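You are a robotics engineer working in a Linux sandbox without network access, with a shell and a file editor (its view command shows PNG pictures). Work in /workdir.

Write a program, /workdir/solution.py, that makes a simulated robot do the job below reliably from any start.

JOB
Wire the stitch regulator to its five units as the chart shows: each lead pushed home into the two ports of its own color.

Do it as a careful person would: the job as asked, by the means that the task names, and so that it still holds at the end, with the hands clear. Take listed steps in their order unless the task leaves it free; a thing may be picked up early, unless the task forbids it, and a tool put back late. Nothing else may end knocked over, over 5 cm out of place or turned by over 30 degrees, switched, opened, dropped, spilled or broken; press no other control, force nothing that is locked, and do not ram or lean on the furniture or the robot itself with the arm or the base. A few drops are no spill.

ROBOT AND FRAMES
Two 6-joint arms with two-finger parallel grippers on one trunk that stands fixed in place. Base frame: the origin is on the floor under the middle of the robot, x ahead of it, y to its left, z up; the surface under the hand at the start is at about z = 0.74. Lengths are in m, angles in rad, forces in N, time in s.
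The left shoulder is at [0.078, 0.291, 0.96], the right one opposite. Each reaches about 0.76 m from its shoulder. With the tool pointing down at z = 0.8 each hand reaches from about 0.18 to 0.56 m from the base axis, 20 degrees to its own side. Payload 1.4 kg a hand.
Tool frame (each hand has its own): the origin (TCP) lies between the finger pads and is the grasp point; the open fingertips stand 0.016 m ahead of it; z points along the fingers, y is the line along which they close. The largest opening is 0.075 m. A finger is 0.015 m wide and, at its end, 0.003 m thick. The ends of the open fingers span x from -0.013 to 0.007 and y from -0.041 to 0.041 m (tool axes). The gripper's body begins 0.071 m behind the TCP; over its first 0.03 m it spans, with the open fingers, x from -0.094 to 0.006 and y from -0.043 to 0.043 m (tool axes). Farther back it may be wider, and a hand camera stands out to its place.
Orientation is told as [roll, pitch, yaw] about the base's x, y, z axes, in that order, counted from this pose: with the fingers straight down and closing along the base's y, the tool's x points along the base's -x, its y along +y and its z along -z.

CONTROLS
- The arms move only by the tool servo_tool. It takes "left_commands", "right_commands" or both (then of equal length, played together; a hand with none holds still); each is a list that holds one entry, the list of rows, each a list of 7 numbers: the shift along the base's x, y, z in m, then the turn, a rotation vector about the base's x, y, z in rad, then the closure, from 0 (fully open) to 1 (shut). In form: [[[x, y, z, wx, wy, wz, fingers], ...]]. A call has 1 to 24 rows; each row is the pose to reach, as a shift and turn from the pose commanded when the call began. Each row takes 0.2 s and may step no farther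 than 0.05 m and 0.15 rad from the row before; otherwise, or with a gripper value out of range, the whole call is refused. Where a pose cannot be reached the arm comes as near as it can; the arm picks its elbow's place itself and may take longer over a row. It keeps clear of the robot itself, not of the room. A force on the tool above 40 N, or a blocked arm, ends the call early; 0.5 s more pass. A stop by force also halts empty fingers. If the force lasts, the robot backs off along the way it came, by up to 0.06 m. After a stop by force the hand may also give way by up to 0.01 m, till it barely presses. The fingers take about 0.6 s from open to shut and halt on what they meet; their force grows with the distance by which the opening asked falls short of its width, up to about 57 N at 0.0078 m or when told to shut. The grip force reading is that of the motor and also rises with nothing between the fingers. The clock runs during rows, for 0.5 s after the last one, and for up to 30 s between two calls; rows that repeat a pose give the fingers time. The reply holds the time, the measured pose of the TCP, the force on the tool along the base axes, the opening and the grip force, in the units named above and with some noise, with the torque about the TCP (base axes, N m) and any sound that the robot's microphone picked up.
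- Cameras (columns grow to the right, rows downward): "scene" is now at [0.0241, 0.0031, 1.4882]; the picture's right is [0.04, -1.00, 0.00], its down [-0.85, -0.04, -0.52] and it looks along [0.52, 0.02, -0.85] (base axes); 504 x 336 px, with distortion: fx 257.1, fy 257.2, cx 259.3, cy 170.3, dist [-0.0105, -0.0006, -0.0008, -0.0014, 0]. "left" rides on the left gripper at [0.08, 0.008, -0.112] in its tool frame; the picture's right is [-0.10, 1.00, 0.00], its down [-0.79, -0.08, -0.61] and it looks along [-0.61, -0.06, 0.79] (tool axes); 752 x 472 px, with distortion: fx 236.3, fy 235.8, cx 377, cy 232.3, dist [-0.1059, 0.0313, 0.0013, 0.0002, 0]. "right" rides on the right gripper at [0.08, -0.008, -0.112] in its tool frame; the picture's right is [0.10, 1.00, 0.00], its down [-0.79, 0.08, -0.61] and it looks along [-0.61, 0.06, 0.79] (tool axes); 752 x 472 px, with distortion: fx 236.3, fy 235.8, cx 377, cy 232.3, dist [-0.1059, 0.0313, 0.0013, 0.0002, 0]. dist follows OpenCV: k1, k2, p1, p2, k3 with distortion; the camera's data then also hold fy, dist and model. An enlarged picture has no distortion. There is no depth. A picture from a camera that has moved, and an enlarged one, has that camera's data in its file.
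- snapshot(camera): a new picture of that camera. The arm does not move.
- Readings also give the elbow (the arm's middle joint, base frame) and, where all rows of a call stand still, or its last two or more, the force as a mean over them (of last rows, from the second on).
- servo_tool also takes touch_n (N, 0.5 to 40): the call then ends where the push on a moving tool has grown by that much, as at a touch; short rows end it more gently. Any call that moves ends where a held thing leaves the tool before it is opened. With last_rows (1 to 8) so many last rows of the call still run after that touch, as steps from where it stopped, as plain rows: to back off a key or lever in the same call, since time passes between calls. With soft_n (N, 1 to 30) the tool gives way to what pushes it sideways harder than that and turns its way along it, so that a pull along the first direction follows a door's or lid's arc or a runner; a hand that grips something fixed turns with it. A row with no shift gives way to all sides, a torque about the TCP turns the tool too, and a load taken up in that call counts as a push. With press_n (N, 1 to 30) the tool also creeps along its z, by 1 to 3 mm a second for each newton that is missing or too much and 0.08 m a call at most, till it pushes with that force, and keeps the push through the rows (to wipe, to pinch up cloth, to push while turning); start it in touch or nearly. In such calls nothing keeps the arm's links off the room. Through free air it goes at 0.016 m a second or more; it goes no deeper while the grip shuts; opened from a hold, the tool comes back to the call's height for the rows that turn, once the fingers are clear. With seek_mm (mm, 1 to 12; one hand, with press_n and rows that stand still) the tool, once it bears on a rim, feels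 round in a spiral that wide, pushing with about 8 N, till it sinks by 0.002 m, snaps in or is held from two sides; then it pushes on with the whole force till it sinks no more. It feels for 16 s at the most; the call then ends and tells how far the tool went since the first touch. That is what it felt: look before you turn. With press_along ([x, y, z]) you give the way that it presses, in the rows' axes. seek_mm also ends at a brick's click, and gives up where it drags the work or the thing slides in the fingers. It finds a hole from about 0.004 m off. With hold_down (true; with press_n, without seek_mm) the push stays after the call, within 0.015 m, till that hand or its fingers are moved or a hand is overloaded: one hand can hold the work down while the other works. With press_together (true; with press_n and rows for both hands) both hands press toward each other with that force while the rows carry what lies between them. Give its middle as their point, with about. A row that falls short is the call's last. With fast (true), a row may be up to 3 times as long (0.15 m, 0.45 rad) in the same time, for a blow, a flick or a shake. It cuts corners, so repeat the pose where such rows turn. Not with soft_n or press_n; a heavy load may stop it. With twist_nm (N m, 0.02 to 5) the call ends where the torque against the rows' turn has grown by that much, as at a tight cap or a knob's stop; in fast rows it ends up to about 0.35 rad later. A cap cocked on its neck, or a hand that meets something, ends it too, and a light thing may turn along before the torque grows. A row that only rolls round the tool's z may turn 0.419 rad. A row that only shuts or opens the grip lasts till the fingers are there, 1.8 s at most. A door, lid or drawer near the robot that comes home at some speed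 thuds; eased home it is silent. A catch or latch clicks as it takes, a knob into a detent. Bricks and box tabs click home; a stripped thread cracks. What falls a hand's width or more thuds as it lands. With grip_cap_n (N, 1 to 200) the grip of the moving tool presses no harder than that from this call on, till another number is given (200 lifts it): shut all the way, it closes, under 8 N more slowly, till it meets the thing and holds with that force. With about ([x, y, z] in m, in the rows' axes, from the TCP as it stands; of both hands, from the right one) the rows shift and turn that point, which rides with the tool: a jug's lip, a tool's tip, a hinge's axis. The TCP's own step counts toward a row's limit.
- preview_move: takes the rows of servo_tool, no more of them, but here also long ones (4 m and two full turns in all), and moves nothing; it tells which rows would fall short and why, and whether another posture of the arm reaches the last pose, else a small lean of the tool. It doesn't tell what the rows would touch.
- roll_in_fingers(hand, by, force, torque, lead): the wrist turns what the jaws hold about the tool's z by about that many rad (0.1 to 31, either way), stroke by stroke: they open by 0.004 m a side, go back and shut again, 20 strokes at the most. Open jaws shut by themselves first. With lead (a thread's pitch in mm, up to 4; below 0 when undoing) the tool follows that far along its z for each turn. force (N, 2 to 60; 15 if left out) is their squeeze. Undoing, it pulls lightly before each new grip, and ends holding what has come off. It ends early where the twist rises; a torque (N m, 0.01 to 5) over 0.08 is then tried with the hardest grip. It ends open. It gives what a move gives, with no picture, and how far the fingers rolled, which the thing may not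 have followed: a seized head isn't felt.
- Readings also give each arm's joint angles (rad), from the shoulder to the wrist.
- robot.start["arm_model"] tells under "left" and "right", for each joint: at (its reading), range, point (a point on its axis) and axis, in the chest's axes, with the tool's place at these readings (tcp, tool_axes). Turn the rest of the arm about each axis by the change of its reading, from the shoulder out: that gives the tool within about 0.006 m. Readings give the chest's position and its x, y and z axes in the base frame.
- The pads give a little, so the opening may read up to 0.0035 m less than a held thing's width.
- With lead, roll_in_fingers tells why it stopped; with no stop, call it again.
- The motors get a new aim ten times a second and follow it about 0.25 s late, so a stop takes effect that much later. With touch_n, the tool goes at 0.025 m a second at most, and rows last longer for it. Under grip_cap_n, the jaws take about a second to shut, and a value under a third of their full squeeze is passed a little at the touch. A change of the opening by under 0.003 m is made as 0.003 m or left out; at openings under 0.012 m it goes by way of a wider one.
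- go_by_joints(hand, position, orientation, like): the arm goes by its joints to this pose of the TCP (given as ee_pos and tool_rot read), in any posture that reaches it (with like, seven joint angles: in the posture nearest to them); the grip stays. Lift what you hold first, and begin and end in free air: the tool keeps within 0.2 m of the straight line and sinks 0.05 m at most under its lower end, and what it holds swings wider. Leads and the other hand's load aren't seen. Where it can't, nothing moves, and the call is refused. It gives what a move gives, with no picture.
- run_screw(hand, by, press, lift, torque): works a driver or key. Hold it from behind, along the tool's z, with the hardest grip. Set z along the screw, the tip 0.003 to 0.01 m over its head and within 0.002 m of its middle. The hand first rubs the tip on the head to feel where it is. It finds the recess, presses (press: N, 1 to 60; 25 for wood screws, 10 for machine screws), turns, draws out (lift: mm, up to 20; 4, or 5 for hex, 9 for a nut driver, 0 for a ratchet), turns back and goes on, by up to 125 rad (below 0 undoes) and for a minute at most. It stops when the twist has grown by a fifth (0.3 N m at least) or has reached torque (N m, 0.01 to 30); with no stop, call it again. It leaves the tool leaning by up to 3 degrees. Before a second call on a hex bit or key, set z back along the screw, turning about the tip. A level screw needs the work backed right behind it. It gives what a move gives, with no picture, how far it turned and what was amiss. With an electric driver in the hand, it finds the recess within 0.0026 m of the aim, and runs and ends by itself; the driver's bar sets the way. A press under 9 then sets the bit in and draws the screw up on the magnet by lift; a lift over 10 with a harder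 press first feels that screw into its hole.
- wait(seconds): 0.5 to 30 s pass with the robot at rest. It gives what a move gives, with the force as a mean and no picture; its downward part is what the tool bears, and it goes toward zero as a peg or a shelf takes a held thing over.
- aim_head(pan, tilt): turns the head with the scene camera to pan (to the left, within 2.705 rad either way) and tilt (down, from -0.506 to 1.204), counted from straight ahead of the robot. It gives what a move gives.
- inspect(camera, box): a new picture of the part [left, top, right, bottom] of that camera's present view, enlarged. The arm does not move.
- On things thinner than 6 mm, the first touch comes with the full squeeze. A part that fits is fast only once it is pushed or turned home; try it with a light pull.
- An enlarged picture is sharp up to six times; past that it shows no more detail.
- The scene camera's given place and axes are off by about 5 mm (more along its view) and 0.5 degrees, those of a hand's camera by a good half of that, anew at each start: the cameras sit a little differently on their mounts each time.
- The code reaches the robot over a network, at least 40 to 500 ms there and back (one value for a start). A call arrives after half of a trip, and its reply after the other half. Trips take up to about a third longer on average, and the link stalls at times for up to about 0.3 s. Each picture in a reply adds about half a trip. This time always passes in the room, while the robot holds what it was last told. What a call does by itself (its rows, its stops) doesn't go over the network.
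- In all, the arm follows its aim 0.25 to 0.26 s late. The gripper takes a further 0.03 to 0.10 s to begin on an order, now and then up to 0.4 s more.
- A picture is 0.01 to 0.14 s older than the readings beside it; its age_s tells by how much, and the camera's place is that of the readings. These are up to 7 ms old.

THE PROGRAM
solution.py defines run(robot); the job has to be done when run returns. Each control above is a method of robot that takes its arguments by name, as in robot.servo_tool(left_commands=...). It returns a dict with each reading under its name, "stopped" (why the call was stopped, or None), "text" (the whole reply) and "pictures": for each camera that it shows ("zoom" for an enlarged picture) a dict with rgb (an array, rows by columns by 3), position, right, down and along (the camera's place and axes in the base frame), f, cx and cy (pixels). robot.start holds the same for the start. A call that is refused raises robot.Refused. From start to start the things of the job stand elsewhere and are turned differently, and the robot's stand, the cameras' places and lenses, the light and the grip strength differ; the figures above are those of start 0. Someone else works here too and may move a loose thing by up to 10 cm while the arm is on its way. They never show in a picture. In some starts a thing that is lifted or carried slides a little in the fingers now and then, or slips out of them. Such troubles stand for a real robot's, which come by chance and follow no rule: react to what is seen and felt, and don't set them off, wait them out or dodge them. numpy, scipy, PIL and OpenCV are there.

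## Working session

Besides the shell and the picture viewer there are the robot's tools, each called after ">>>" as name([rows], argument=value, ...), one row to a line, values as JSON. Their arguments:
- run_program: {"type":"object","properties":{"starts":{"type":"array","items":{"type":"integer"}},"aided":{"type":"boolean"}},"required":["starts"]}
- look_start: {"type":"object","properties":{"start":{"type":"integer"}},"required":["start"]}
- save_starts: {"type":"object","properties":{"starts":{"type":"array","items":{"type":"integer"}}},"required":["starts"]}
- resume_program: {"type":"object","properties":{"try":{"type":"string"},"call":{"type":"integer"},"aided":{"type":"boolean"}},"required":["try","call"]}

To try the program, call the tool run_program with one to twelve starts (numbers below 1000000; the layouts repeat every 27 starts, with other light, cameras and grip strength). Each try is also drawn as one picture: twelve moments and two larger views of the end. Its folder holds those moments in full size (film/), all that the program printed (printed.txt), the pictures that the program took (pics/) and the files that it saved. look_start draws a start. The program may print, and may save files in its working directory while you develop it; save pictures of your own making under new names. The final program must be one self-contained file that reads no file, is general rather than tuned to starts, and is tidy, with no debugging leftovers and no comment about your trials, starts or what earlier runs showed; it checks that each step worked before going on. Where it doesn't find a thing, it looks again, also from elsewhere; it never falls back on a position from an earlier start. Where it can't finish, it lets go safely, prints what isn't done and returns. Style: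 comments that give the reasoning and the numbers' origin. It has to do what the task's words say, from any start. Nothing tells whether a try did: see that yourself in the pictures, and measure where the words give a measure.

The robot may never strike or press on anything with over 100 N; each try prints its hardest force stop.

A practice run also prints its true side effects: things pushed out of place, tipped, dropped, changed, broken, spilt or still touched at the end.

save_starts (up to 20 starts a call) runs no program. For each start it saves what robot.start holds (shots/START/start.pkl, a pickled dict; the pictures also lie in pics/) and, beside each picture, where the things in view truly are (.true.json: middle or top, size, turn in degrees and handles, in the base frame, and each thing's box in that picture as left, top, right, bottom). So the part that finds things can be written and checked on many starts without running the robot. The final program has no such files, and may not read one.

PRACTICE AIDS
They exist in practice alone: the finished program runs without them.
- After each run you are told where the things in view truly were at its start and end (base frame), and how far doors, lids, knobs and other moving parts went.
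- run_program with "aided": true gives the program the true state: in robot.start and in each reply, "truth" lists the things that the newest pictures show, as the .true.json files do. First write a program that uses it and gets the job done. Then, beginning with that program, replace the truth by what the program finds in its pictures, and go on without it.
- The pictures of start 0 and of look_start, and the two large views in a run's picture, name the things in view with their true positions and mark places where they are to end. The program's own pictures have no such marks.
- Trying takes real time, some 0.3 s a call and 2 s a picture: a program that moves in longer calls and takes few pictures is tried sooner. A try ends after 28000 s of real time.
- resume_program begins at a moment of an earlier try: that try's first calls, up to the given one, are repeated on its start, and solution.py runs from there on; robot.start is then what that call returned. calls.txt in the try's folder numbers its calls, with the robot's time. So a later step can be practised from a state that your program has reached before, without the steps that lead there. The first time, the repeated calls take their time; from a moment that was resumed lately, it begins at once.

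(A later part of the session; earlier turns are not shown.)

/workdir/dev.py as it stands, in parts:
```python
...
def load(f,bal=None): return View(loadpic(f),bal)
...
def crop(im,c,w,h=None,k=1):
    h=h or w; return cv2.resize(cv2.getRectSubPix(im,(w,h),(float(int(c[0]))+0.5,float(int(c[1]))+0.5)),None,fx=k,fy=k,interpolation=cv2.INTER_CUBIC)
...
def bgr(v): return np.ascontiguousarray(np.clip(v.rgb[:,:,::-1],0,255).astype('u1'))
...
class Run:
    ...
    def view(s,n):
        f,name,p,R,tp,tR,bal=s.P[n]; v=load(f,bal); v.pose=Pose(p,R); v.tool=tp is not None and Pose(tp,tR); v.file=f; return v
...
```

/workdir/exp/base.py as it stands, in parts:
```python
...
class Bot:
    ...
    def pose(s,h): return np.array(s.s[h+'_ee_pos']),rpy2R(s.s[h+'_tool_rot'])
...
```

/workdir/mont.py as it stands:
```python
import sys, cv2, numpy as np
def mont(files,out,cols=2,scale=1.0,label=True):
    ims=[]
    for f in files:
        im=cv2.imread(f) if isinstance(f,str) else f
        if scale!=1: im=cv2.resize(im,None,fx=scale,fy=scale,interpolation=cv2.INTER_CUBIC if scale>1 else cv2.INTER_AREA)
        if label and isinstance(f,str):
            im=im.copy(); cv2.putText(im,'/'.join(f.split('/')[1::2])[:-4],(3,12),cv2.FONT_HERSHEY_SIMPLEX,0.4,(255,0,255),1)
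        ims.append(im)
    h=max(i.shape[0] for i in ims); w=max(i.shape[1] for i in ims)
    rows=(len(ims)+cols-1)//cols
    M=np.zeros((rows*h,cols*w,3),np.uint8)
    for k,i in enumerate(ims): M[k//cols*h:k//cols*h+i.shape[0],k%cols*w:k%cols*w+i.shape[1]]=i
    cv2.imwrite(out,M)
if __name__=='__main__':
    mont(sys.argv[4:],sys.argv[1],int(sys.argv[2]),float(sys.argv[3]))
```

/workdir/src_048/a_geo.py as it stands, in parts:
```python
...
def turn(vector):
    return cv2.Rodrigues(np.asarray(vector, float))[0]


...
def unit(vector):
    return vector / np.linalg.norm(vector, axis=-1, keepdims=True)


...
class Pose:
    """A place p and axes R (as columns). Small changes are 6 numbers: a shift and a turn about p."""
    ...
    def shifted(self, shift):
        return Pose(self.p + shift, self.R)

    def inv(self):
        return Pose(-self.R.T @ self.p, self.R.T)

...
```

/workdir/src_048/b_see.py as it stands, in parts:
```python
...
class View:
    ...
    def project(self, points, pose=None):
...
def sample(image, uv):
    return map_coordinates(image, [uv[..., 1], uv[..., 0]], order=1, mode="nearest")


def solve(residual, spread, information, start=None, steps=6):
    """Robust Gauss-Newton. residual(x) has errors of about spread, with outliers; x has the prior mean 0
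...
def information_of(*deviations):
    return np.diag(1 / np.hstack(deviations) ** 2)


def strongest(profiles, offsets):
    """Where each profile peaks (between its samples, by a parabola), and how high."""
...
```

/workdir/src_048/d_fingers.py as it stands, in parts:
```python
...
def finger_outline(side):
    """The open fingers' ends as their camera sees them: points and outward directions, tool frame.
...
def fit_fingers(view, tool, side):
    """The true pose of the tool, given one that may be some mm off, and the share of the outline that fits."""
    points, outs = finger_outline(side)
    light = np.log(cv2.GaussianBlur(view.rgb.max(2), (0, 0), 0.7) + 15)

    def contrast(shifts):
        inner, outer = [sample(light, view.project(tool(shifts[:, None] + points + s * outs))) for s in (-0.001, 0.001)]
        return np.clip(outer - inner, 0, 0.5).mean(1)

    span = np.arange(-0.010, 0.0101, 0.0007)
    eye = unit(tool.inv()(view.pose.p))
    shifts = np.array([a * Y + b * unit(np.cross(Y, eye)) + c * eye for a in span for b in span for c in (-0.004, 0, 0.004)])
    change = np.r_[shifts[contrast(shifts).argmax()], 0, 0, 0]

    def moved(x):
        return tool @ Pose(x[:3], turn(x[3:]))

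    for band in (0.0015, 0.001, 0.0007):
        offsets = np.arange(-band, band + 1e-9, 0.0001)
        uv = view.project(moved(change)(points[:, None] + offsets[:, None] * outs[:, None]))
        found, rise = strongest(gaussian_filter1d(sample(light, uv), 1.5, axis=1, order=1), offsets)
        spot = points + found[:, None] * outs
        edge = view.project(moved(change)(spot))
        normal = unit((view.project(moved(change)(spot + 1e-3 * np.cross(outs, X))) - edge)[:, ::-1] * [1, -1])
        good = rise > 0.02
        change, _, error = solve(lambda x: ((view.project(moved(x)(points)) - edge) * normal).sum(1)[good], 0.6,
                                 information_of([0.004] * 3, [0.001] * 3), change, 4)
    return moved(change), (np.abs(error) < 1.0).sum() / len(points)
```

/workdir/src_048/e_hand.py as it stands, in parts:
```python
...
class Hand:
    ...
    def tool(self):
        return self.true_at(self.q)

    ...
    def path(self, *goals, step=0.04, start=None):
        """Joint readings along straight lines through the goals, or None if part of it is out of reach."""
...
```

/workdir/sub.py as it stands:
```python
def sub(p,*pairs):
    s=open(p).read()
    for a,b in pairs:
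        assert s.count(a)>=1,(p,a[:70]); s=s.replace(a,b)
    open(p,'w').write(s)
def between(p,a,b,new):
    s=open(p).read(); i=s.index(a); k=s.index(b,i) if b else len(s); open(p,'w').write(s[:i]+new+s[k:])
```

```bash
cd /workdir && sed -n 260,520p src/j_skills.py
```

```text
        return self.port @ Pose([depth, *aside], turn(Y * pitch)) @ self.tip().inv()

    def tip_place(self):
        return (self.port.inv() @ self.hand.tool @ self.tip()).p

    def press(self, depth, loads, aside=(0, 0), pitch=0.0):
        """Rows that lean on the plug with these forces (N, along the port's axes). Each joint is sent beyond
        its place by just what gives that force at the tip, so the soft arm does not cock the plug."""
        hand, port = self.hand, self.port
        q = hand.joints_for(self.tool_at(depth, aside, pitch), hand.q)
        J = hand.jacobian(q + hand.offsets(q), port([depth, *aside]) - hand.errors[10:])
        give = J[:3].T @ port.R / STIFFNESS[:, None]
        lead = hand.pull + 0.6 * FRICTION * np.tanh(np.linalg.solve(J, np.r_[port.R[:, 0], 0, 0, 0]) / 0.5)
        hand.send([q + lead + give @ load for load in loads], fast=True)
        if hand.width < BODY[1]:
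            raise Setback("the plug has left the fingers")

    def come_before_port(self):
        aside = BESIDE_MOUTH * self.hand.side
        self.travel(self.tool_at(-0.028, (0, OVER_PORT)), CARRY + 0.01)
        self.sight()
        self.hand.move(self.tool_at(-0.010, (aside, OVER_PORT)), self.tool_at(-0.010, (aside, 0)), step=0.012, touching=True)

    def touch_plate(self):
        """The camera tells least well how far along its line of sight the plug sits; that may be 9 mm off.
        A touch on the plate beside the mouth tells it. If the cable's pull leaves the tip within 5 mm of
        the mouth, where it may sink in, it touches again farther out. To show the same outline from 1 mm
        farther off, the plug has to be pitched by 0.45 degrees. Returns whether the touch came about where
        it should."""
        hand = self.hand
        for aside in hand.side * np.array([(BESIDE_MOUTH, 0), (BESIDE_MOUTH + 0.004, 0)]):
            hand.move(self.tool_at(-0.004, aside), self.tool_at(0.001, aside), step=0.005, touching=True)
            self.press(0.001, [[force, 0, 0] for force in (3, 6, 8, 8, 5, 3)], aside)
            self.sight()
            note_tip("plate", self)  #DBG
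            depth, across, _ = self.tip_place()
            if across * hand.side > 0.005:
                break
            hand.move(self.tool_at(min(depth, 0) - 0.004, (across, 0)), step=0.005, touching=True)
        farther = PLATE_DEPTH - depth
        plausible = -0.007 < farther < 0.011 and abs(across) < PLATE[0]
        if plausible and (across * hand.side > 0.005 or farther > 0):
            tip = self.tip()
            ray = -tip.inv()(hand.mount.p)
            self.held = tip @ Pose(farther * ray / ray[0], turn(-Y * 8 * farther)) @ tip.inv() @ self.held
        hand.move(self.tool_at(-0.009, aside), self.tool_at(-0.011), step=0.007)
        return plausible

    def enter(self):
        """From just before the port, brings the tip into its mouth, which takes it from 1.5 mm off. The arm
        lands within a millimetre or so. A tip that meets the rim is drawn back and tried again, in the end
        a little to each side. Returns whether it is in."""
        hand = self.hand
        for aside in 0.0018 * np.array([(0, 0), (0, 0), (0, 0.5), (0, -1), (1, 0.5), (-1, 0.5)]):
            hand.move(self.tool_at(-0.005, aside), step=0.005)
            note_tip("at 4", self)  #DBG
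            hand.move(self.tool_at(0.003, aside), step=0.002, touching=True)
            note_tip("in", self)  #DBG
            way = aside - self.tip_place()[1:]
            way *= 2 / max(np.linalg.norm(way), 0.001)
            self.press(0.001, [[force, *(way * part)] for force, part in
                               ((1.5, 0.5), (2.5, 1), (2.5, 1), (4, 1), (7, 0.5), (10, 0), (10, 0), (6, 0), (3, 0))])
            least = 0.0016 if np.linalg.norm(self.tip_place()[1:]) < 0.0015 else 0.0028
            if self.colour == "red":            # its long pin slides in freely for 11 mm
                note_tip("feel red", self)  #DBG
                hand.move(self.tool_at(0.014), step=0.002, touching=True)
                least = 0.006
            self.sight()
            note_tip("feel 0", self)  #DBG
            if self.tip_place()[0] > least:
                return True
            hand.move(self.tool_at(-0.011), step=0.007)
        return False

    def follow_pivot(self):
        """A plug that is guided by its port turns between the pads. Its axis runs through the port's mouth,
        which tells by how much. The first 0.4 mm of a miss are put down to play and error of sight."""
        tip = self.port.inv() @ self.hand.tool @ self.tip()
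        miss = tip.p[2] - tip.p[0] * tip.R[2, 0]
        angle = np.sign(miss) * max(abs(miss) - 0.0004, 0) / self.port.inv()(self.hand.tool(PADS))[0]
        pivot = turn(-Y * np.clip(angle, -0.12, 0.12))
        self.held = Pose(PADS - pivot @ PADS, pivot) @ self.held

    def push(self, force, pitch=0.0):
        """Cocked by 2 degrees a plug wedges, so it is set straight first. Over 20 N the command lies so far
        ahead that a push of more than 0.6 s would count as a blocked arm; hence two short ones.
        Returns whether the plug snapped in."""
        hand, length = self.hand, TIPS[self.colour][0]
        depth = min(self.tip_place()[0], length)
        if depth > 0.003:
            self.follow_pivot()
        if np.linalg.norm((self.tool_at(depth, pitch=pitch) - hand.tool)[3:]) > np.radians(0.7):
            hand.move(self.tool_at(depth, pitch=pitch), step=0.002, touching=True)
            note_tip("straight", self)  #DBG
        loads = [[f, 0, 0] for f in (5, 10, 15, 18, force, force, 18, force, force, 18, 12, 7, 3)]
        self.press(min(depth + 0.004, length), loads, pitch=pitch)
        self.sight()
        note_tip(f"push {force}", self)  #DBG
        return "snap" in hand.heard or "click" in hand.heard

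    def push_home(self, number, pushes=7):
        """A plug takes up to 24 N. One that will not go is tilted a little either way in later pushes. The catch
        snaps up to 3 mm before the end, so one more push follows it. A plug that is home is felt within 0.8 mm of
        its full depth; one that pinches a cable stays 3.5 mm short. Returns whether it is home."""
        for attempt, (force, pitch) in enumerate(((19, 0), (24, 0), (24, 0), (24, -1), (24, 1), (27, -2), (27, 2))[:pushes]):
            if attempt == 2 and self.tip_place()[0] < 0.003:        # it has not got past the mouth
                break
            if self.push(force, np.radians(pitch)):
                self.space.snapped.add(number)
                self.push(24)
                break
        return self.tip_place()[0] > TIPS[self.colour][0] - (0.0018 if number in self.space.snapped else 0.0008)

    def release(self, number):
        hand = self.hand
        self.space.fill(number, self.body)
        hand.send([hand.q + 0.3 * hand.lag, hand.q])
        self.let_go(Z * 0.045 - self.port.R[:, 0] * 0.015)
        note("  released", tip_truth(self.colour, self.port))  #DBG

    def finish(self, number):
        """Pushes the plug home and lets go of it, or else draws it out. Returns whether it is home."""
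        try:
            home = self.push_home(number)
            if not home:
                self.space.vacate(number)
                self.hand.move(self.tool_at(-0.008), step=0.004, touching=True)
        except Setback:
            if self.tip_place()[0] > 0.002:         # it stays in the port; the head will tell how it stands
                self.release(number)
            raise
        if home:
            self.release(number)
        return home

    def sits_well(self):
        """Whether the pads have the plug's rear half, the fingers lean by 20 to 50 degrees (beyond that the
        camera misjudges the plug's pitch), and the hand has room when the plug is home."""
        x, _, z = self.held.inv()(PADS)
        pitch = np.degrees(np.arcsin(self.held.R[2, 0]))
        home = self.hand.joints_for(self.tool_at(TIPS[self.colour][0]))
        return (-0.0135 < x < 0 and -0.003 < z < 0.0075 and 20 < pitch < 50 and self.hand.room(home) > 0.03
                and self.space.clearance(self.hand, home) > -0.002)

    def spot_to_retake(self, pitch, spots):
        """The nearest of these free spots on which the held plug can be taken anew, else the one under it."""
        plug = self.hand.tool @ self.held
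        fit = [spot for spot in spots[:12] if self.space.allows(self.hand, spot @ self.held.inv(), 0.3)
               and self.space.allows(self.hand, grasp_pose(spot, False, pitch), 0.7)]
        return min(fit, key=lambda spot: np.linalg.norm((spot - plug) * [1, 1, 1, 0, 0, 0.1]),
                   default=level([*plug.p[:2], TABLE + BODY[2]], plug.heading()))

    def plug_in(self, number, spots):
        """Takes the held plug to its port. Whenever something is amiss, it goes back over the spot where the
        plug was picked up, to see how it sits, and to take it anew if need be: on one of the spots, if it lay
        aslant or that did not help. The last two attempts go on even if the pictures leave doubt."""
        hand, pitch = self.hand, PLUGGING_PITCH[number]
        elsewhere = abs(self.seen.R[2, 0]) > 0.15
        for attempt in range(4):
            last = attempt >= 2
            if not (self.sits_well() and (last or self.plainly_held)):
                if attempt == 3:
                    break
                self.take_anew(self.spot_to_retake(pitch, spots if elsewhere else []), pitch)
                elsewhere = True
                continue
            self.come_before_port()
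            if (last or not self.has_slid()) and self.touch_plate() and self.enter() and self.finish(number):
                return
            hand.move(self.tool_at(-0.028, (0, max(self.tip_place()[2], 0.004))), step=0.01)
            self.travel(self.lifted)
            self.measure_hold()
        raise Setback("the plug did not go in")

    def push_again(self, number, plug):
        """For a plug that stands in its port but is not home. The port tells where it is."""
        hand, goal = self.hand, grasp_pose(plug, False, PLUGGING_PITCH[number])
        hand.opening = GRASP_OPENING
        self.travel(goal.shifted(Z * 0.045 - self.port.R[:, 0] * 0.015), CARRY + 0.04)
        for height in (0.02, 0.007, 0):
            self.sight()
            hand.move(goal.shifted(Z * height), step=0.01)
        try:
            self.close_on(plug, False)
        except Setback:
            if hand.width < BODY[1]:                # there is no plug
                self.space.vacate(number)
            raise
        if number in self.space.snapped:            # it has been home, so nothing is in its way
            self.push_home(number, 3)
            self.release(number)
        elif not self.finish(number):
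            raise Setback("the plug did not go in")

    def do(self, step):
        self.colour, self.seen = step.colour, None
        self.port = None if step.port is None else self.space.port(step.port)
        self.prepare()
        if step.port in self.space.filled:
            self.push_again(step.port, step.plug)
            return
        roll = self.take(step)
        if roll:
            self.tip_over(roll, step.spare)
        elif step.port is None:
            self.set_down(step.spot, 0.025)             # the run-up draws the cable straight
            self.let_go(Z * 0.05)
        else:
            if step.spot:
                self.take_anew(step.spot, PLUGGING_PITCH[step.port])
            else:
                self.lift()
            self.plug_in(step.port, step.spare)

    def put_down(self):
        """Sets what is held onto the table, clear of the ports."""
        hand = self.hand
        plug = hand.tool @ self.held
        place = self.row.inv()(plug.p)
        if place[0] > -0.11 and abs(wrap(plug.heading() - self.row.heading())) < 0.5:
            hand.move(hand.tool.shifted(self.row.R[:, 0] * (-0.11 - place[0])), step=0.015, touching=True)
        for short in (0, 0.005, 0.01, 0.02):
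            goal = hand.tool.shifted(Z * (TABLE + BODY[2] + short - plug.p[2]))
            if self.space.allows(hand, goal, -0.5):
                hand.move(goal, step=0.015, touching=True)
                return

    def withdraw(self):
        """From wherever a step ended: lays down what is held, lets go and parks. A stop on the way is
        no reason to stay."""
        hand = self.hand
        with suppress(Setback):
            if self.held and hand.width > 0.008:
                self.put_down()
        with suppress(Setback):
            if hand.opening < GRASP_OPENING:
                self.let_go(Z * 0.05)
        for _ in range(3):
            with suppress(Setback):
                hand.follow(self.space.way_out(hand))
                break
```

```bash
cd /workdir && ls runs | tr '\n' ' ' | head -c 3000; echo; grep -h "fingers \[" runs/048_start115/notes.txt | head -40; nproc
```

```text
002_start1 003_start0 004_start1 004_start2 004_start3 004_start4 004_start5 004_start6 005_start0 006_start0 006_start4 007_start0 008_start0 009_start0 010_start0 011_start0 012_start0 013_start0 014_start0 015_start0 016_start0 017_start0 018_start0 019_start0 020_start0 020_start1 020_start3 020_start4 021_start1 022_start0 022_start1 022_start2 022_start5 023_start0 024_start0 025_start0 026_start0 027_start0 028_start0 029_start0 029_start1 029_start2 029_start5 030_start0 030_start1 030_start3 030_start4 031_start2 031_start5 031_start6 031_start7 032_start10 032_start11 032_start12 032_start13 032_start27 032_start7 032_start8 032_start9 033_start28 033_start29 033_start30 033_start31 033_start32 033_start33 033_start34 033_start35 033_start36 033_start37 033_start39 033_start40 034_start31 035_start54 035_start55 035_start56 035_start57 035_start58 035_start59 035_start60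 035_start61 035_start62 035_start65 035_start66 035_start67 036_start58 037_start58 038_start61 039_start61 040_start61 041_start61 042_start61 043_start61 044_start81 044_start82 044_start83 044_start84 044_start85 044_start86 044_start87 044_start88 044_start89 044_start90 044_start91 044_start92 045_start83 046_start83 047_start83 048_start108 048_start109 048_start110 048_start111 048_start112 048_start113 048_start114 048_start115 048_start116 048_start117 048_start93 048_start94 
10 left fingers [-3.7  0.1  3.7] [-0.  0.  0.] 0.4
13 left fingers [-0.6  4.7  2.8] [-0. -0.  0.] 0.45
16 left fingers [-3.8  2.9  2.7] [ 0. -0.  0.] 0.42
21 right fingers [ 0.7  1.7 -5.4] [-0. -0.  0.] 0.72
35 left fingers [-3.5  0.   3.5] [-0.  0.  0.] 0.42
38 left fingers [-1.7 -0.9 -0.6] [-0.  0. -0.] 0.45
41 left fingers [-0.8 -1.8 -0.3] [-0. -0.  0.] 0.4
49 left fingers [-3.6  0.1  3.6] [-0.  0.  0.] 0.4
52 left fingers [-1.6 -1.1 -1.1] [-0.  0.  0.] 0.39
55 left fingers [-3.7  2.9  2.7] [ 0. -0.  0.] 0.42
63 left fingers [-3.5  0.   3.5] [-0.  0.  0.] 0.42
66 left fingers [-1.7 -1.  -0.9] [-0.  0.  0.] 0.44
69 left fingers [-0.8 -1.8 -0.3] [-0. -0.  0.] 0.4
77 left fingers [-3.6  0.1  3.6] [-0.  0.  0.] 0.42
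80 left fingers [-0.3  4.7  2.1] [-0. -0.  0.] 0.43
83 left fingers [ 2.6 -2.6 -5.6] [-0. -0.  0.] 0.4
91 left fingers [-2.7 -0.5  2.1] [-0.  0.  0.] 0.41
94 left fingers [-1.6 -1.  -1. ] [-0.  0.  0.] 0.42
97 left fingers [-3.7  2.8  2.7] [ 0. -0.  0.] 0.42
105 left fingers [-3.8  0.2  3.9] [-0.  0.  0.] 0.41
108 left fingers [-1.7 -0.9 -0.8] [-0.  0.  0.] 0.44
111 left fingers [-0.8 -1.8 -0.3] [-0. -0.  0.] 0.4
119 left fingers [-3.6  0.1  3.6] [-0.  0.  0.] 0.42
122 left fingers [-1.8 -0.8 -0.5] [-0.  0. -0.] 0.45
125 left fingers [-6.7 -0.3  9.5] [ 0.  -0.  -0.1] 0.82
2
```

```bash
cd /workdir && cat > an54.py <<'EOF'
from dev import *
import sys,re
out=[]
for d in sorted(glob.glob('runs/0[34]*_start*')):
    name=os.path.basename(d)
    if name[:3] not in ('032','033','035','044','048'): continue
    try: R=Run(name)
    except Exception as e: print(name,e); continue
    for l in R.notes:
        m=re.match(r'(\d+) (left|right) fingers \[(.*?)\] \[.*\] ([\d.]+)',l)
        if m:
            n=int(m.group(1))
            if n not in R.P: continue
            v=R.view(n); out.append((name,n,m.group(2),v,float(m.group(4)),np.array(m.group(3).split(),float)))
print(len(out))
D=[(a,b,c,(v.file,v.balance,v.pose.p,v.pose.R,v.tool.p,v.tool.R),s,o) for a,b,c,v,s,o in out]
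pickle.dump(D,open('fing.pkl','wb'))
for a,b,c,v,s,o in out:
    eye=unit(v.pose.p-v.tool.p)
    print(a,b,c,s,o,round(o@eye,1))
EOF
python3 an54.py | awk 'NR==1||$4<0.75' | head -70
```

```text
137
032_start11 216 right 0.72 [-3.6  0.2  2.2] 3.9
032_start13 13 left 0.68 [-1.6 -1.3  1.5] 2.1
032_start27 13 right 0.74 [-3.2  3.  -1.3] 0.6
032_start7 13 left 0.72 [ 0.4 -3.5 -0.8] -1.1
032_start9 13 right 0.72 [-1.7  1.  -3.3] -1.7
033_start31 13 left 0.5 [-4.2 -3.  -3.2] -0.3
033_start31 16 left 0.74 [-6.3  0.9  2.2] 5.2
033_start31 74 right 0.74 [-5.5 -0.5  1.8] 4.7
033_start36 13 right 0.73 [ 2.5  2.9 -3.7] -4.6
033_start37 13 right 0.73 [-0.6  3.2  1.8] 1.6
035_start55 38 left 0.69 [-0.4 -1.2 -0.2] 0.0
035_start57 188 right 0.67 [-3.   0.6  1.8] 3.2
035_start59 13 left 0.74 [-1.2 -2.2  2.3] 2.5
035_start61 137 right 0.6 [-5.7  4.3  3.2] 5.7
035_start62 13 right 0.67 [ 2.   1.1 -4.4] -4.8
035_start65 278 right 0.72 [-4.3 -0.4 -1.6] 1.3
035_start67 13 left 0.66 [-5.3 -0.5  4.2] 6.4
044_start82 38 left 0.58 [-1.7 -1.7 -2.9] -1.5
044_start85 72 right 0.66 [-6.   2.6  1.5] 4.6
044_start87 225 right 0.72 [ 1.3  4.1 -1.2] -2.0
044_start92 285 right 0.67 [ 2.   0.8 -0.9] -1.9
048_start109 10 left 0.66 [ 0.  -0.1  0.7] 0.6
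048_start111 21 right 0.64 [-1.5  6.2 -1.5] -0.7
048_start112 10 left 0.69 [ 0.1 -2.3 -0.4] -0.5
048_start115 10 left 0.4 [-3.7  0.1  3.7] 5.2
048_start115 13 left 0.45 [-0.6  4.7  2.8] 4.0
048_start115 16 left 0.42 [-3.8  2.9  2.7] 3.9
048_start115 21 right 0.72 [ 0.7  1.7 -5.4] -4.9
048_start115 35 left 0.42 [-3.5  0.   3.5] 4.9
048_start115 38 left 0.45 [-1.7 -0.9 -0.6] 0.1
048_start115 41 left 0.4 [-0.8 -1.8 -0.3] 0.5
048_start115 49 left 0.4 [-3.6  0.1  3.6] 5.0
048_start115 52 left 0.39 [-1.6 -1.1 -1.1] -0.4
048_start115 55 left 0.42 [-3.7  2.9  2.7] 3.8
048_start115 63 left 0.42 [-3.5  0.   3.5] 4.9
048_start115 66 left 0.44 [-1.7 -1.  -0.9] -0.2
048_start115 69 left 0.4 [-0.8 -1.8 -0.3] 0.5
048_start115 77 left 0.42 [-3.6  0.1  3.6] 5.0
048_start115 80 left 0.43 [-0.3  4.7  2.1] 3.3
048_start115 83 left 0.4 [ 2.6 -2.6 -5.6] -5.7
048_start115 91 left 0.41 [-2.7 -0.5  2.1] 3.2
048_start115 94 left 0.42 [-1.6 -1.  -1. ] -0.3
048_start115 97 left 0.42 [-3.7  2.8  2.7] 3.8
048_start115 105 left 0.41 [-3.8  0.2  3.9] 5.4
048_start115 108 left 0.44 [-1.7 -0.9 -0.8] -0.1
048_start115 111 left 0.4 [-0.8 -1.8 -0.3] 0.5
048_start115 119 left 0.42 [-3.6  0.1  3.6] 5.0
048_start115 122 left 0.45 [-1.8 -0.8 -0.5] 0.3
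048_start93 10 left 0.72 [ 2.1 -3.   0.1] -1.3
048_start94 10 left 0.64 [-0.1 -2.1 -0. ] -0.1
```

```bash
cd /workdir && cat sub.py && cat > ed.py <<'EOF'
from sub import *
sub('src/d_fingers.py','''    span = np.arange(-0.010, 0.0101, 0.0007)
    eye = unit(tool.inv()(view.pose.p))
    shifts = np.array([a * Y + b * unit(np.cross(Y, eye)) + c * eye for a in span for b in span for c in (-0.004, 0, 0.004)])
''','''    # The camera's seat is specified to about 3 mm, and more along its view; the search spans four times that.
    across, along = np.arange(-0.012, 0.0121, 0.0007), np.arange(-0.0175, 0.0176, 0.0025)
    eye = unit(tool.inv()(view.pose.p))
    shifts = np.array(list(itertools.product(across, across, along))) @ [Y, unit(np.cross(Y, eye)), eye]
''')
sub('src/d_fingers.py','information_of([0.004] * 3, [0.001] * 3)','information_of([0.006] * 3, [0.001] * 3)')
EOF
python3 ed.py; cat > an55.py <<'EOF'
from dev import *
import time
D=pickle.load(open('fing.pkl','rb')); t=time.time()
for a,b,c,(f,bal,p,R,tp,tR),s,o in D:
    v=load(f,bal); v.pose=Pose(p,R); tool=Pose(tp,tR)
    fit,share=fit_fingers(v,tool,1 if c=='left' else -1)
    d=(fit-tool)[:3]*1e3
    if share<0.7 or np.abs(d-o).max()>0.6 or abs(share-s)>0.08: print(a,b,c,s,o,'->',round(share,2),d.round(1))
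print((time.time()-t)/len(D))
EOF
python3 an55.py
```

```text
def sub(p,*pairs):
    s=open(p).read()
    for a,b in pairs:
        assert s.count(a)>=1,(p,a[:70]); s=s.replace(a,b)
    open(p,'w').write(s)
def between(p,a,b,new):
    s=open(p).read(); i=s.index(a); k=s.index(b,i) if b else len(s); open(p,'w').write(s[:i]+new+s[k:])
032_start13 13 left 0.68 [-1.6 -1.3  1.5] -> 0.68 [-1.6 -1.3  1.5]
033_start31 13 left 0.5 [-4.2 -3.  -3.2] -> 0.5 [-4.2 -3.  -3.2]
035_start55 38 left 0.69 [-0.4 -1.2 -0.2] -> 0.69 [-0.4 -1.2 -0.2]
035_start57 188 right 0.67 [-3.   0.6  1.8] -> 0.67 [-3.   0.6  1.8]
035_start61 137 right 0.6 [-5.7  4.3  3.2] -> 0.6 [-5.7  4.3  3.2]
035_start62 13 right 0.67 [ 2.   1.1 -4.4] -> 0.67 [ 2.   1.1 -4.4]
035_start67 13 left 0.66 [-5.3 -0.5  4.2] -> 0.66 [-5.3 -0.5  4.2]
044_start82 38 left 0.58 [-1.7 -1.7 -2.9] -> 0.58 [-1.7 -1.7 -2.9]
044_start85 72 right 0.66 [-6.   2.6  1.5] -> 0.66 [-6.   2.6  1.5]
044_start92 285 right 0.67 [ 2.   0.8 -0.9] -> 0.67 [ 2.   0.8 -0.9]
048_start109 10 left 0.66 [ 0.  -0.1  0.7] -> 0.66 [ 0.  -0.1  0.7]
048_start111 21 right 0.64 [-1.5  6.2 -1.5] -> 0.64 [-1.5  6.2 -1.5]
048_start112 10 left 0.69 [ 0.1 -2.3 -0.4] -> 0.69 [ 0.1 -2.3 -0.4]
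048_start115 10 left 0.4 [-3.7  0.1  3.7] -> 0.4 [-3.7  0.1  3.7]
048_start115 13 left 0.45 [-0.6  4.7  2.8] -> 0.45 [-0.6  4.7  2.8]
048_start115 16 left 0.42 [-3.8  2.9  2.7] -> 0.42 [-3.8  2.9  2.7]
048_start115 35 left 0.42 [-3.5  0.   3.5] -> 0.42 [-3.5  0.   3.5]
048_start115 38 left 0.45 [-1.7 -0.9 -0.6] -> 0.45 [-1.7 -0.9 -0.6]
048_start115 41 left 0.4 [-0.8 -1.8 -0.3] -> 0.4 [-0.8 -1.8 -0.3]
048_start115 49 left 0.4 [-3.6  0.1  3.6] -> 0.4 [-3.6  0.1  3.6]
048_start115 52 left 0.39 [-1.6 -1.1 -1.1] -> 0.39 [-1.6 -1.1 -1.1]
048_start115 55 left 0.42 [-3.7  2.9  2.7] -> 0.42 [-3.7  2.9  2.7]
048_start115 63 left 0.42 [-3.5  0.   3.5] -> 0.42 [-3.5  0.   3.5]
048_start115 66 left 0.44 [-1.7 -1.  -0.9] -> 0.44 [-1.7 -1.  -0.9]
048_start115 69 left 0.4 [-0.8 -1.8 -0.3] -> 0.4 [-0.8 -1.8 -0.3]
048_start115 77 left 0.42 [-3.6  0.1  3.6] -> 0.42 [-3.6  0.1  3.6]
048_start115 80 left 0.43 [-0.3  4.7  2.1] -> 0.43 [-0.3  4.7  2.1]
048_start115 83 left 0.4 [ 2.6 -2.6 -5.6] -> 0.4 [ 2.6 -2.6 -5.6]
048_start115 91 left 0.41 [-2.7 -0.5  2.1] -> 0.41 [-2.7 -0.5  2.1]
048_start115 94 left 0.42 [-1.6 -1.  -1. ] -> 0.42 [-1.6 -1.  -1. ]
048_start115 97 left 0.42 [-3.7  2.8  2.7] -> 0.42 [-3.7  2.8  2.7]
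048_start115 105 left 0.41 [-3.8  0.2  3.9] -> 0.41 [-3.8  0.2  3.9]
048_start115 108 left 0.44 [-1.7 -0.9 -0.8] -> 0.44 [-1.7 -0.9 -0.8]
048_start115 111 left 0.4 [-0.8 -1.8 -0.3] -> 0.4 [-0.8 -1.8 -0.3]
048_start115 119 left 0.42 [-3.6  0.1  3.6] -> 0.42 [-3.6  0.1  3.6]
048_start115 122 left 0.45 [-1.8 -0.8 -0.5] -> 0.45 [-1.8 -0.8 -0.5]
048_start94 10 left 0.64 [-0.1 -2.1 -0. ] -> 0.64 [-0.1 -2.1 -0. ]
0.1620398698932063Traceback (most recent call last):
  File "/workdir/ed.py", line 2, in <module>
    sub('src/d_fingers.py','''    span = np.arange(-0.010, 0.0101, 0.0007)
    ~~~^^^^^^^^^^^^^^^^^^^^^^^^^^^^^^^^^^^^^^^^^^^^^^^^^^^^^^^^^^^^^^^^^^^
        eye = unit(tool.inv()(view.pose.p))
        ^^^^^^^^^^^^^^^^^^^^^^^^^^^^^^^^^^^
    ...<4 lines>...
        shifts = np.array(list(itertools.product(across, across, along))) @ [Y, unit(np.cross(Y, eye)), eye]
        ^^^^^^^^^^^^^^^^^^^^^^^^^^^^^^^^^^^^^^^^^^^^^^^^^^^^^^^^^^^^^^^^^^^^^^^^^^^^^^^^^^^^^^^^^^^^^^^^^^^^
    ''')
    ^^^^
  File "/workdir/sub.py", line 3, in sub
    for a,b in pairs:
        ^^^
ValueError: too many values to unpack (expected 2)
```

```bash
cd /workdir && cat > ed.py <<'EOF'
from sub import *
sub('src/d_fingers.py',('''    span = np.arange(-0.010, 0.0101, 0.0007)
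    eye = unit(tool.inv()(view.pose.p))
    shifts = np.array([a * Y + b * unit(np.cross(Y, eye)) + c * eye for a in span for b in span for c in (-0.004, 0, 0.004)])
''','''    # The camera's seat is specified to about 3 mm, and more along its view; the search spans four times that.
    across, along = np.arange(-0.012, 0.0121, 0.0007), np.arange(-0.0175, 0.0176, 0.0025)
    eye = unit(tool.inv()(view.pose.p))
    shifts = np.array(list(itertools.product(across, across, along))) @ [Y, unit(np.cross(Y, eye)), eye]
'''),('information_of([0.004] * 3, [0.001] * 3)','information_of([0.006] * 3, [0.001] * 3)'))
EOF
python3 ed.py; python3 an55.py
```

```text
032_start11 216 right 0.72 [-3.6  0.2  2.2] -> 0.69 [-3.7  0.2  2.2]
032_start13 13 left 0.68 [-1.6 -1.3  1.5] -> 0.66 [-1.7 -1.3  1.8]
033_start31 13 left 0.5 [-4.2 -3.  -3.2] -> 0.58 [-5.7 -1.6  1.5]
035_start55 38 left 0.69 [-0.4 -1.2 -0.2] -> 0.69 [-0.4 -1.2 -0.2]
035_start57 188 right 0.67 [-3.   0.6  1.8] -> 0.66 [-2.8  0.6  0.8]
035_start61 137 right 0.6 [-5.7  4.3  3.2] -> 0.67 [-6.2  4.2  5.3]
035_start62 13 right 0.67 [ 2.   1.1 -4.4] -> 0.68 [ 2.1  1.1 -4.7]
035_start67 13 left 0.66 [-5.3 -0.5  4.2] -> 0.7 [-5.9 -0.3  6.9]
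044_start82 38 left 0.58 [-1.7 -1.7 -2.9] -> 0.59 [-1.7 -1.7 -2.9]
044_start85 72 right 0.66 [-6.   2.6  1.5] -> 0.66 [-6.1  2.6  1.7]
044_start92 285 right 0.67 [ 2.   0.8 -0.9] -> 0.72 [ 2.2  0.8 -2.2]
048_start109 10 left 0.66 [ 0.  -0.1  0.7] -> 0.52 [-0.1  0.4  2.2]
048_start111 21 right 0.64 [-1.5  6.2 -1.5] -> 0.64 [-1.5  6.2 -1.5]
048_start112 10 left 0.69 [ 0.1 -2.3 -0.4] -> 0.69 [ 0.1 -2.3 -0.4]
048_start115 10 left 0.4 [-3.7  0.1  3.7] -> 0.74 [-6.6  2.   9.5]
048_start115 13 left 0.45 [-0.6  4.7  2.8] -> 0.73 [-5.1  4.6  9.5]
048_start115 16 left 0.42 [-3.8  2.9  2.7] -> 0.78 [-6.9 -0.3  9.5]
048_start115 35 left 0.42 [-3.5  0.   3.5] -> 0.76 [-6.6  2.   9.5]
048_start115 38 left 0.45 [-1.7 -0.9 -0.6] -> 0.76 [-5.1  4.7  9.5]
048_start115 41 left 0.4 [-0.8 -1.8 -0.3] -> 0.78 [-6.8 -0.4  9.6]
048_start115 49 left 0.4 [-3.6  0.1  3.6] -> 0.75 [-6.6  2.   9.5]
048_start115 52 left 0.39 [-1.6 -1.1 -1.1] -> 0.75 [-5.1  4.7  9.4]
048_start115 55 left 0.42 [-3.7  2.9  2.7] -> 0.78 [-6.8 -0.4  9.6]
048_start115 63 left 0.42 [-3.5  0.   3.5] -> 0.75 [-6.6  2.   9.5]
048_start115 66 left 0.44 [-1.7 -1.  -0.9] -> 0.77 [-5.1  4.7  9.5]
048_start115 69 left 0.4 [-0.8 -1.8 -0.3] -> 0.78 [-6.8 -0.4  9.6]
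048_start115 77 left 0.42 [-3.6  0.1  3.6] -> 0.76 [-6.6  2.   9.5]
048_start115 80 left 0.43 [-0.3  4.7  2.1] -> 0.75 [-5.1  4.6  9.5]
048_start115 83 left 0.4 [ 2.6 -2.6 -5.6] -> 0.78 [-6.8 -0.3  9.6]
048_start115 91 left 0.41 [-2.7 -0.5  2.1] -> 0.76 [-6.5  2.   9.6]
048_start115 94 left 0.42 [-1.6 -1.  -1. ] -> 0.76 [-5.1  4.7  9.5]
048_start115 97 left 0.42 [-3.7  2.8  2.7] -> 0.78 [-6.8 -0.4  9.6]
048_start115 105 left 0.41 [-3.8  0.2  3.9] -> 0.75 [-6.6  2.   9.5]
048_start115 108 left 0.44 [-1.7 -0.9 -0.8] -> 0.78 [-5.   4.7  9.6]
048_start115 111 left 0.4 [-0.8 -1.8 -0.3] -> 0.78 [-6.8 -0.3  9.6]
048_start115 119 left 0.42 [-3.6  0.1  3.6] -> 0.74 [-6.6  2.   9.5]
048_start115 122 left 0.45 [-1.8 -0.8 -0.5] -> 0.76 [-5.1  4.7  9.5]
048_start94 10 left 0.64 [-0.1 -2.1 -0. ] -> 0.65 [-0.  -2.1 -0.3]
0.4337294432368592
```

```bash
cd /workdir && cat > ed.py <<'EOF'
from sub import *
between('src/d_fingers.py','def fit_fingers',None,'''def fit_fingers(view, tool, side):
    """The true pose of the tool, given one that may be some mm off, and the share of the outline that fits."""
    points, outs = finger_outline(side)
    light = np.log(cv2.GaussianBlur(view.rgb.max(2), (0, 0), 0.7) + 15)

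    def contrast(shifts):
        inner, outer = [sample(light, view.project(tool(shifts[:, None] + points + s * outs))) for s in (-0.001, 0.001)]
        return np.clip(outer - inner, 0, 0.5).mean(1)

    def moved(x):
        return tool @ Pose(x[:3], turn(x[3:]))

    def refined(shift):
        change = np.r_[shift, 0, 0, 0]
        for band in (0.0015, 0.001, 0.0007):
            offsets = np.arange(-band, band + 1e-9, 0.0001)
            uv = view.project(moved(change)(points[:, None] + offsets[:, None] * outs[:, None]))
            found, rise = strongest(gaussian_filter1d(sample(light, uv), 1.5, axis=1, order=1), offsets)
            spot = points + found[:, None] * outs
            edge = view.project(moved(change)(spot))
            normal = unit((view.project(moved(change)(spot + 1e-3 * np.cross(outs, X))) - edge)[:, ::-1] * [1, -1])
            good = rise > 0.02
            change, _, error = solve(lambda x: ((view.project(moved(x)(points)) - edge) * normal).sum(1)[good], 0.6,
                                     information_of([0.006] * 3, [0.001] * 3), change, 4)
        return moved(change), (np.abs(error) < 1.0).sum() / len(points)

    # The camera's seat is specified to about 3 mm, and more along its view; the search spans four times that.
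    eye, span = unit(tool.inv()(view.pose.p)), np.arange(-0.012, 0.0121, 0.0007)
    sideways = np.array(list(itertools.product(span, span))) @ [Y, unit(np.cross(Y, eye))]
    layers = [sideways + along * eye for along in np.arange(-0.0175, 0.0176, 0.0025)]
    shifts = np.array([layer[contrast(layer).argmax()] for layer in layers])
    return max((refined(shift) for shift in shifts[np.argsort(contrast(shifts))[-4:]]), key=lambda fit: fit[1])
''')
EOF
python3 ed.py; python3 an55.py | grep -v "start115 \(3\|4\|5\|6\|7\|8\|9\|1[0-9][0-9]\)"
```

```text
032_start13 13 left 0.68 [-1.6 -1.3  1.5] -> 0.66 [-1.7 -1.3  1.8]
032_start27 13 right 0.74 [-3.2  3.  -1.3] -> 0.74 [-3.4  3.  -0.7]
033_start29 38 right 0.82 [ 2.1  1.8 -2.5] -> 0.89 [ 1.9  1.8 -1.7]
033_start30 13 left 0.88 [ 0.5 -0.1 -3.5] -> 0.91 [ 0.4 -0.2 -2.7]
033_start31 13 left 0.5 [-4.2 -3.  -3.2] -> 0.76 [-6.1 -1.8  2.4]
033_start31 16 left 0.74 [-6.3  0.9  2.2] -> 0.75 [-6.5  0.9  3.2]
035_start55 38 left 0.69 [-0.4 -1.2 -0.2] -> 0.69 [-0.4 -1.2 -0.2]
035_start57 188 right 0.67 [-3.   0.6  1.8] -> 0.69 [-2.7  0.7  0.3]
035_start61 137 right 0.6 [-5.7  4.3  3.2] -> 0.69 [-6.1  4.1  5. ]
035_start62 13 right 0.67 [ 2.   1.1 -4.4] -> 0.68 [ 2.1  1.1 -4.7]
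035_start65 278 right 0.72 [-4.3 -0.4 -1.6] -> 0.81 [-4.3 -0.4 -2. ]
035_start67 13 left 0.66 [-5.3 -0.5  4.2] -> 0.7 [-5.9 -0.3  7.1]
044_start82 38 left 0.58 [-1.7 -1.7 -2.9] -> 0.59 [-1.7 -1.7 -2.9]
044_start85 72 right 0.66 [-6.   2.6  1.5] -> 0.68 [-6.3  2.5  2.9]
044_start92 285 right 0.67 [ 2.   0.8 -0.9] -> 0.72 [ 2.2  0.8 -2.2]
048_start109 10 left 0.66 [ 0.  -0.1  0.7] -> 0.78 [-0.7  0.1  3.6]
048_start111 21 right 0.64 [-1.5  6.2 -1.5] -> 0.64 [-0.9  6.4 -4.4]
048_start115 10 left 0.4 [-3.7  0.1  3.7] -> 0.75 [-6.6  2.   9.5]
048_start115 13 left 0.45 [-0.6  4.7  2.8] -> 0.75 [-5.1  4.6  9.5]
048_start115 16 left 0.42 [-3.8  2.9  2.7] -> 0.78 [-6.9 -0.3  9.6]
048_start94 10 left 0.64 [-0.1 -2.1 -0. ] -> 0.69 [-0.4 -2.2  1. ]
0.46379492578715303
```

```bash
cd /workdir && cat > an56.py <<'EOF'
from dev import *
D=pickle.load(open('fing.pkl','rb')); ims=[]
for a,b,c,(f,bal,p,R,tp,tR),s,o in D:
    if (a,b) not in (('048_start109',10),('048_start111',21),('035_start67',13)): continue
    v=load(f,bal); v.pose=Pose(p,R); tool=Pose(tp,tR); side=1 if c=='left' else -1
    fit,share=fit_fingers(v,tool,side)
    pts,_=finger_outline(side); k=3
    im=cv2.resize(np.clip(bgr(v).astype('f4')*1.3,0,255).astype('u1'),None,fx=k,fy=k,interpolation=cv2.INTER_CUBIC)
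    for T,col in ((tool.shifted(o/1e3),(0,0,255)),(fit,(0,255,0))):
        for u in v.project(T(pts)): cv2.circle(im,tuple(int(round(x)) for x in (u+0.5)*k-0.5),1,col,-1)
    h=len(pts)//2
    ims.append(np.hstack([crop(im,(v.project(fit(q)).mean(0))*k,520,400) for q in (pts[h+3:],pts[:h-3])]))
cv2.imwrite('o.png',np.vstack(ims))
EOF
python3 an56.py
```

```text
(no output)
```

View /workdir/o.png

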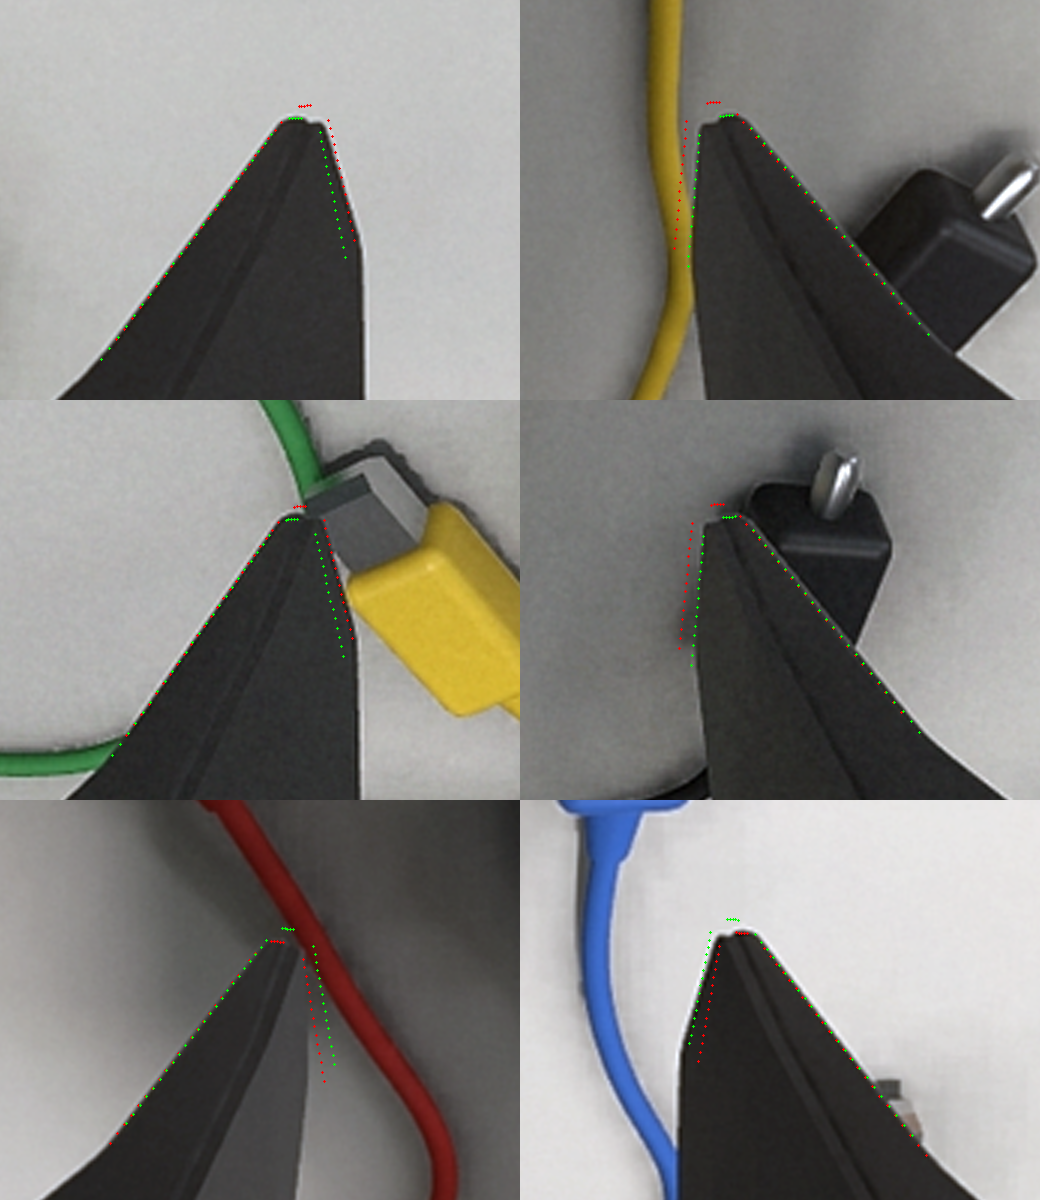

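```bash
cd /workdir && cat > an57.py <<'EOF'
from dev import *
from scipy.optimize import least_squares
D=pickle.load(open('fing.pkl','rb')); S=[]
for a,b,c,(f,bal,p,R,tp,tR),s,o in D:
    if a=='048_start115' and b>16 and c=='left': continue
    v=load(f,bal); v.pose=Pose(p,R); tool=Pose(tp,tR); side=1 if c=='left' else -1
    fit,share=fit_fingers(v,tool,side)
    if share<0.72: continue
    points,outs=finger_outline(side)
    light=np.log(cv2.GaussianBlur(v.rgb.max(2),(0,0),0.7)+15)
    offsets=np.arange(-0.0012,0.0012+1e-9,0.0001)
    uv=v.project(fit(points[:,None]+offsets[:,None]*outs[:,None]))
    found,rise=strongest(gaussian_filter1d(sample(light,uv),1.5,axis=1,order=1),offsets)
    eye=fit.inv()(v.pose.p)
    S.append((side,eye,points+found[:,None]*outs,rise,found))
pickle.dump(S,open('fing2.pkl','wb'))
print(len(S),len(points))
for side in (1,-1):
    F=np.array([np.where(s[3]>0.03,s[4],np.nan) for s in S if s[0]==side])
    print(side,(np.nanmedian(F,0)*1e3).round(2)); print((np.nanstd(F,0)*1e3).round(2))
EOF
python3 an57.py; cat > an58.py <<'EOF'
from dev import *
from scipy.optimize import least_squares
S=pickle.load(open('fing2.pkl','rb'))
rows=[]
for side,eye,P,rise,found in S:
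    h=len(P)//2
    for k,sign in ((0,1),(h,-1)):
        for i in range(k+29,k+h):
            if rise[i]>0.03: rows.append(np.r_[eye*[1,sign,1],P[i]*[1,sign,1],i-k])
A=np.array(rows); E,P=A[:,:3],A[:,3:6]
def res(x):
    a=np.array([0.0053,x[0],x[1]]); b=np.array([-0.006,x[2],x[3]])
    n=unit(np.cross(a-E,b-E)); return ((P-E)*n).sum(1)*1e3
for x0,free in (([0.0375,0.0148,0.0375,0.0166],[0,1,2,3]),([0.0375,0.0148,0.0375,0.0166],[1,3])):
    def g(y):
        x=np.array(x0); x[free]=y; return res(x)
    r=least_squares(g,np.array(x0)[free],loss='soft_l1',f_scale=0.1,x_scale=1e-3); print(r.x*1e3,np.median(np.abs(r.fun)),np.std(r.fun))
    print([round(np.median(r.fun[A[:,6]==i]),2) for i in range(29,44)])
EOF
python3 an58.py
```

```text
101 88
1 [-0.01 -0.03 -0.03 -0.03 -0.03 -0.02 -0.03 -0.02 -0.02 -0.02 -0.02 -0.02 -0.01 -0.02 -0.02 -0.02 -0.02 -0.02 -0.02 -0.02 -0.02 -0.02 -0.03 -0.02  0.01  0.05  0.05 -0.01 -0.19  0.04  0.03  0.01 -0.
 -0.02 -0.02 -0.04 -0.05 -0.08 -0.08 -0.09 -0.12 -0.15 -0.2  -0.28  0.04  0.01  0.    0.    0.01  0.01  0.02  0.02  0.03  0.03  0.04  0.04  0.05  0.05  0.06  0.06  0.07  0.07  0.08  0.08  0.08  0.09
  0.09  0.1  -0.29 -0.28 -0.32 -0.43 -0.58  0.02  0.05  0.08  0.12  0.13  0.18  0.2   0.23  0.25  0.3   0.34  0.34  0.39  0.38  0.34]
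[0.14 0.08 0.07 0.06 0.05 0.05 0.13 0.14 0.15 0.1  0.16 0.08 0.07 0.07 0.05 0.05 0.09 0.19 0.16 0.18 0.08 0.16 0.06 0.06 0.29 0.29 0.3  0.29 0.28 0.09 0.08 0.06 0.06 0.06 0.06 0.07 0.08 0.09 0.17
 0.18 0.14 0.18 0.26 0.32 0.05 0.04 0.04 0.04 0.11 0.03 0.03 0.04 0.06 0.17 0.04 0.18 0.11 0.18 0.03 0.04 0.16 0.11 0.07 0.05 0.05 0.14 0.15 0.07 0.34 0.37 0.39 0.4  0.4  0.21 0.2  0.23 0.2  0.21
 0.21 0.22 0.22 0.23 0.25 0.25 0.22 0.23 0.25 0.26]
-1 [ 0.05  0.01  0.    0.    0.01  0.02  0.03  0.03  0.03  0.04  0.03  0.03  0.04  0.04  0.05  0.05  0.05  0.06  0.07  0.08  0.08  0.08  0.08  0.09 -0.36 -0.36 -0.39 -0.51 -0.64 -0.04  0.01  0.04  0.06
  0.09  0.12  0.14  0.17  0.2   0.23  0.25  0.29  0.32  0.32  0.27  0.01 -0.01 -0.01 -0.01 -0.02 -0.02 -0.03 -0.02 -0.01 -0.01 -0.01 -0.01 -0.02 -0.02 -0.01 -0.01 -0.01 -0.01 -0.01 -0.01 -0.01 -0.01
 -0.01 -0.01 -0.03  0.03  0.04 -0.   -0.11 -0.32 -0.67 -0.03  0.04  0.01  0.01 -0.02 -0.04 -0.07 -0.09 -0.14 -0.18 -0.21 -0.3  -0.4 ]
[0.07 0.07 0.17 0.13 0.06 0.05 0.05 0.05 0.04 0.04 0.06 0.05 0.04 0.05 0.04 0.05 0.05 0.13 0.06 0.06 0.08 0.07 0.07 0.12 0.28 0.28 0.27 0.26 0.26 0.13 0.18 0.16 0.13 0.14 0.14 0.16 0.16 0.18 0.19
 0.2  0.21 0.23 0.23 0.25 0.06 0.05 0.05 0.05 0.04 0.04 0.05 0.08 0.16 0.17 0.16 0.03 0.04 0.04 0.04 0.04 0.04 0.05 0.05 0.06 0.13 0.05 0.06 0.12 0.21 0.22 0.23 0.23 0.27 0.31 0.44 0.54 0.13 0.09
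 0.08 0.12 0.15 0.24 0.23 0.23 0.19 0.24 0.26 0.2 ]
[36.7122 12.3488 36.6722 12.0471] 0.05659033281540937 0.19295004251137027
[np.float64(-0.03), np.float64(-0.02), np.float64(-0.01), np.float64(0.01), np.float64(0.01), np.float64(0.01), np.float64(0.02), np.float64(0.02), np.float64(0.02), np.float64(0.02), np.float64(0.03), np.float64(0.02), np.float64(0.01), np.float64(-0.03), np.float64(-0.1)]
[14.7725 14.7786] 0.16323635544751752 0.223240401854406
[np.float64(-0.04), np.float64(-0.04), np.float64(-0.01), np.float64(0.08), np.float64(0.1), np.float64(0.07), np.float64(0.1), np.float64(0.11), np.float64(0.1), np.float64(0.11), np.float64(0.1), np.float64(0.1), np.float64(0.09), np.float64(0.02), np.float64(-0.06)]
```

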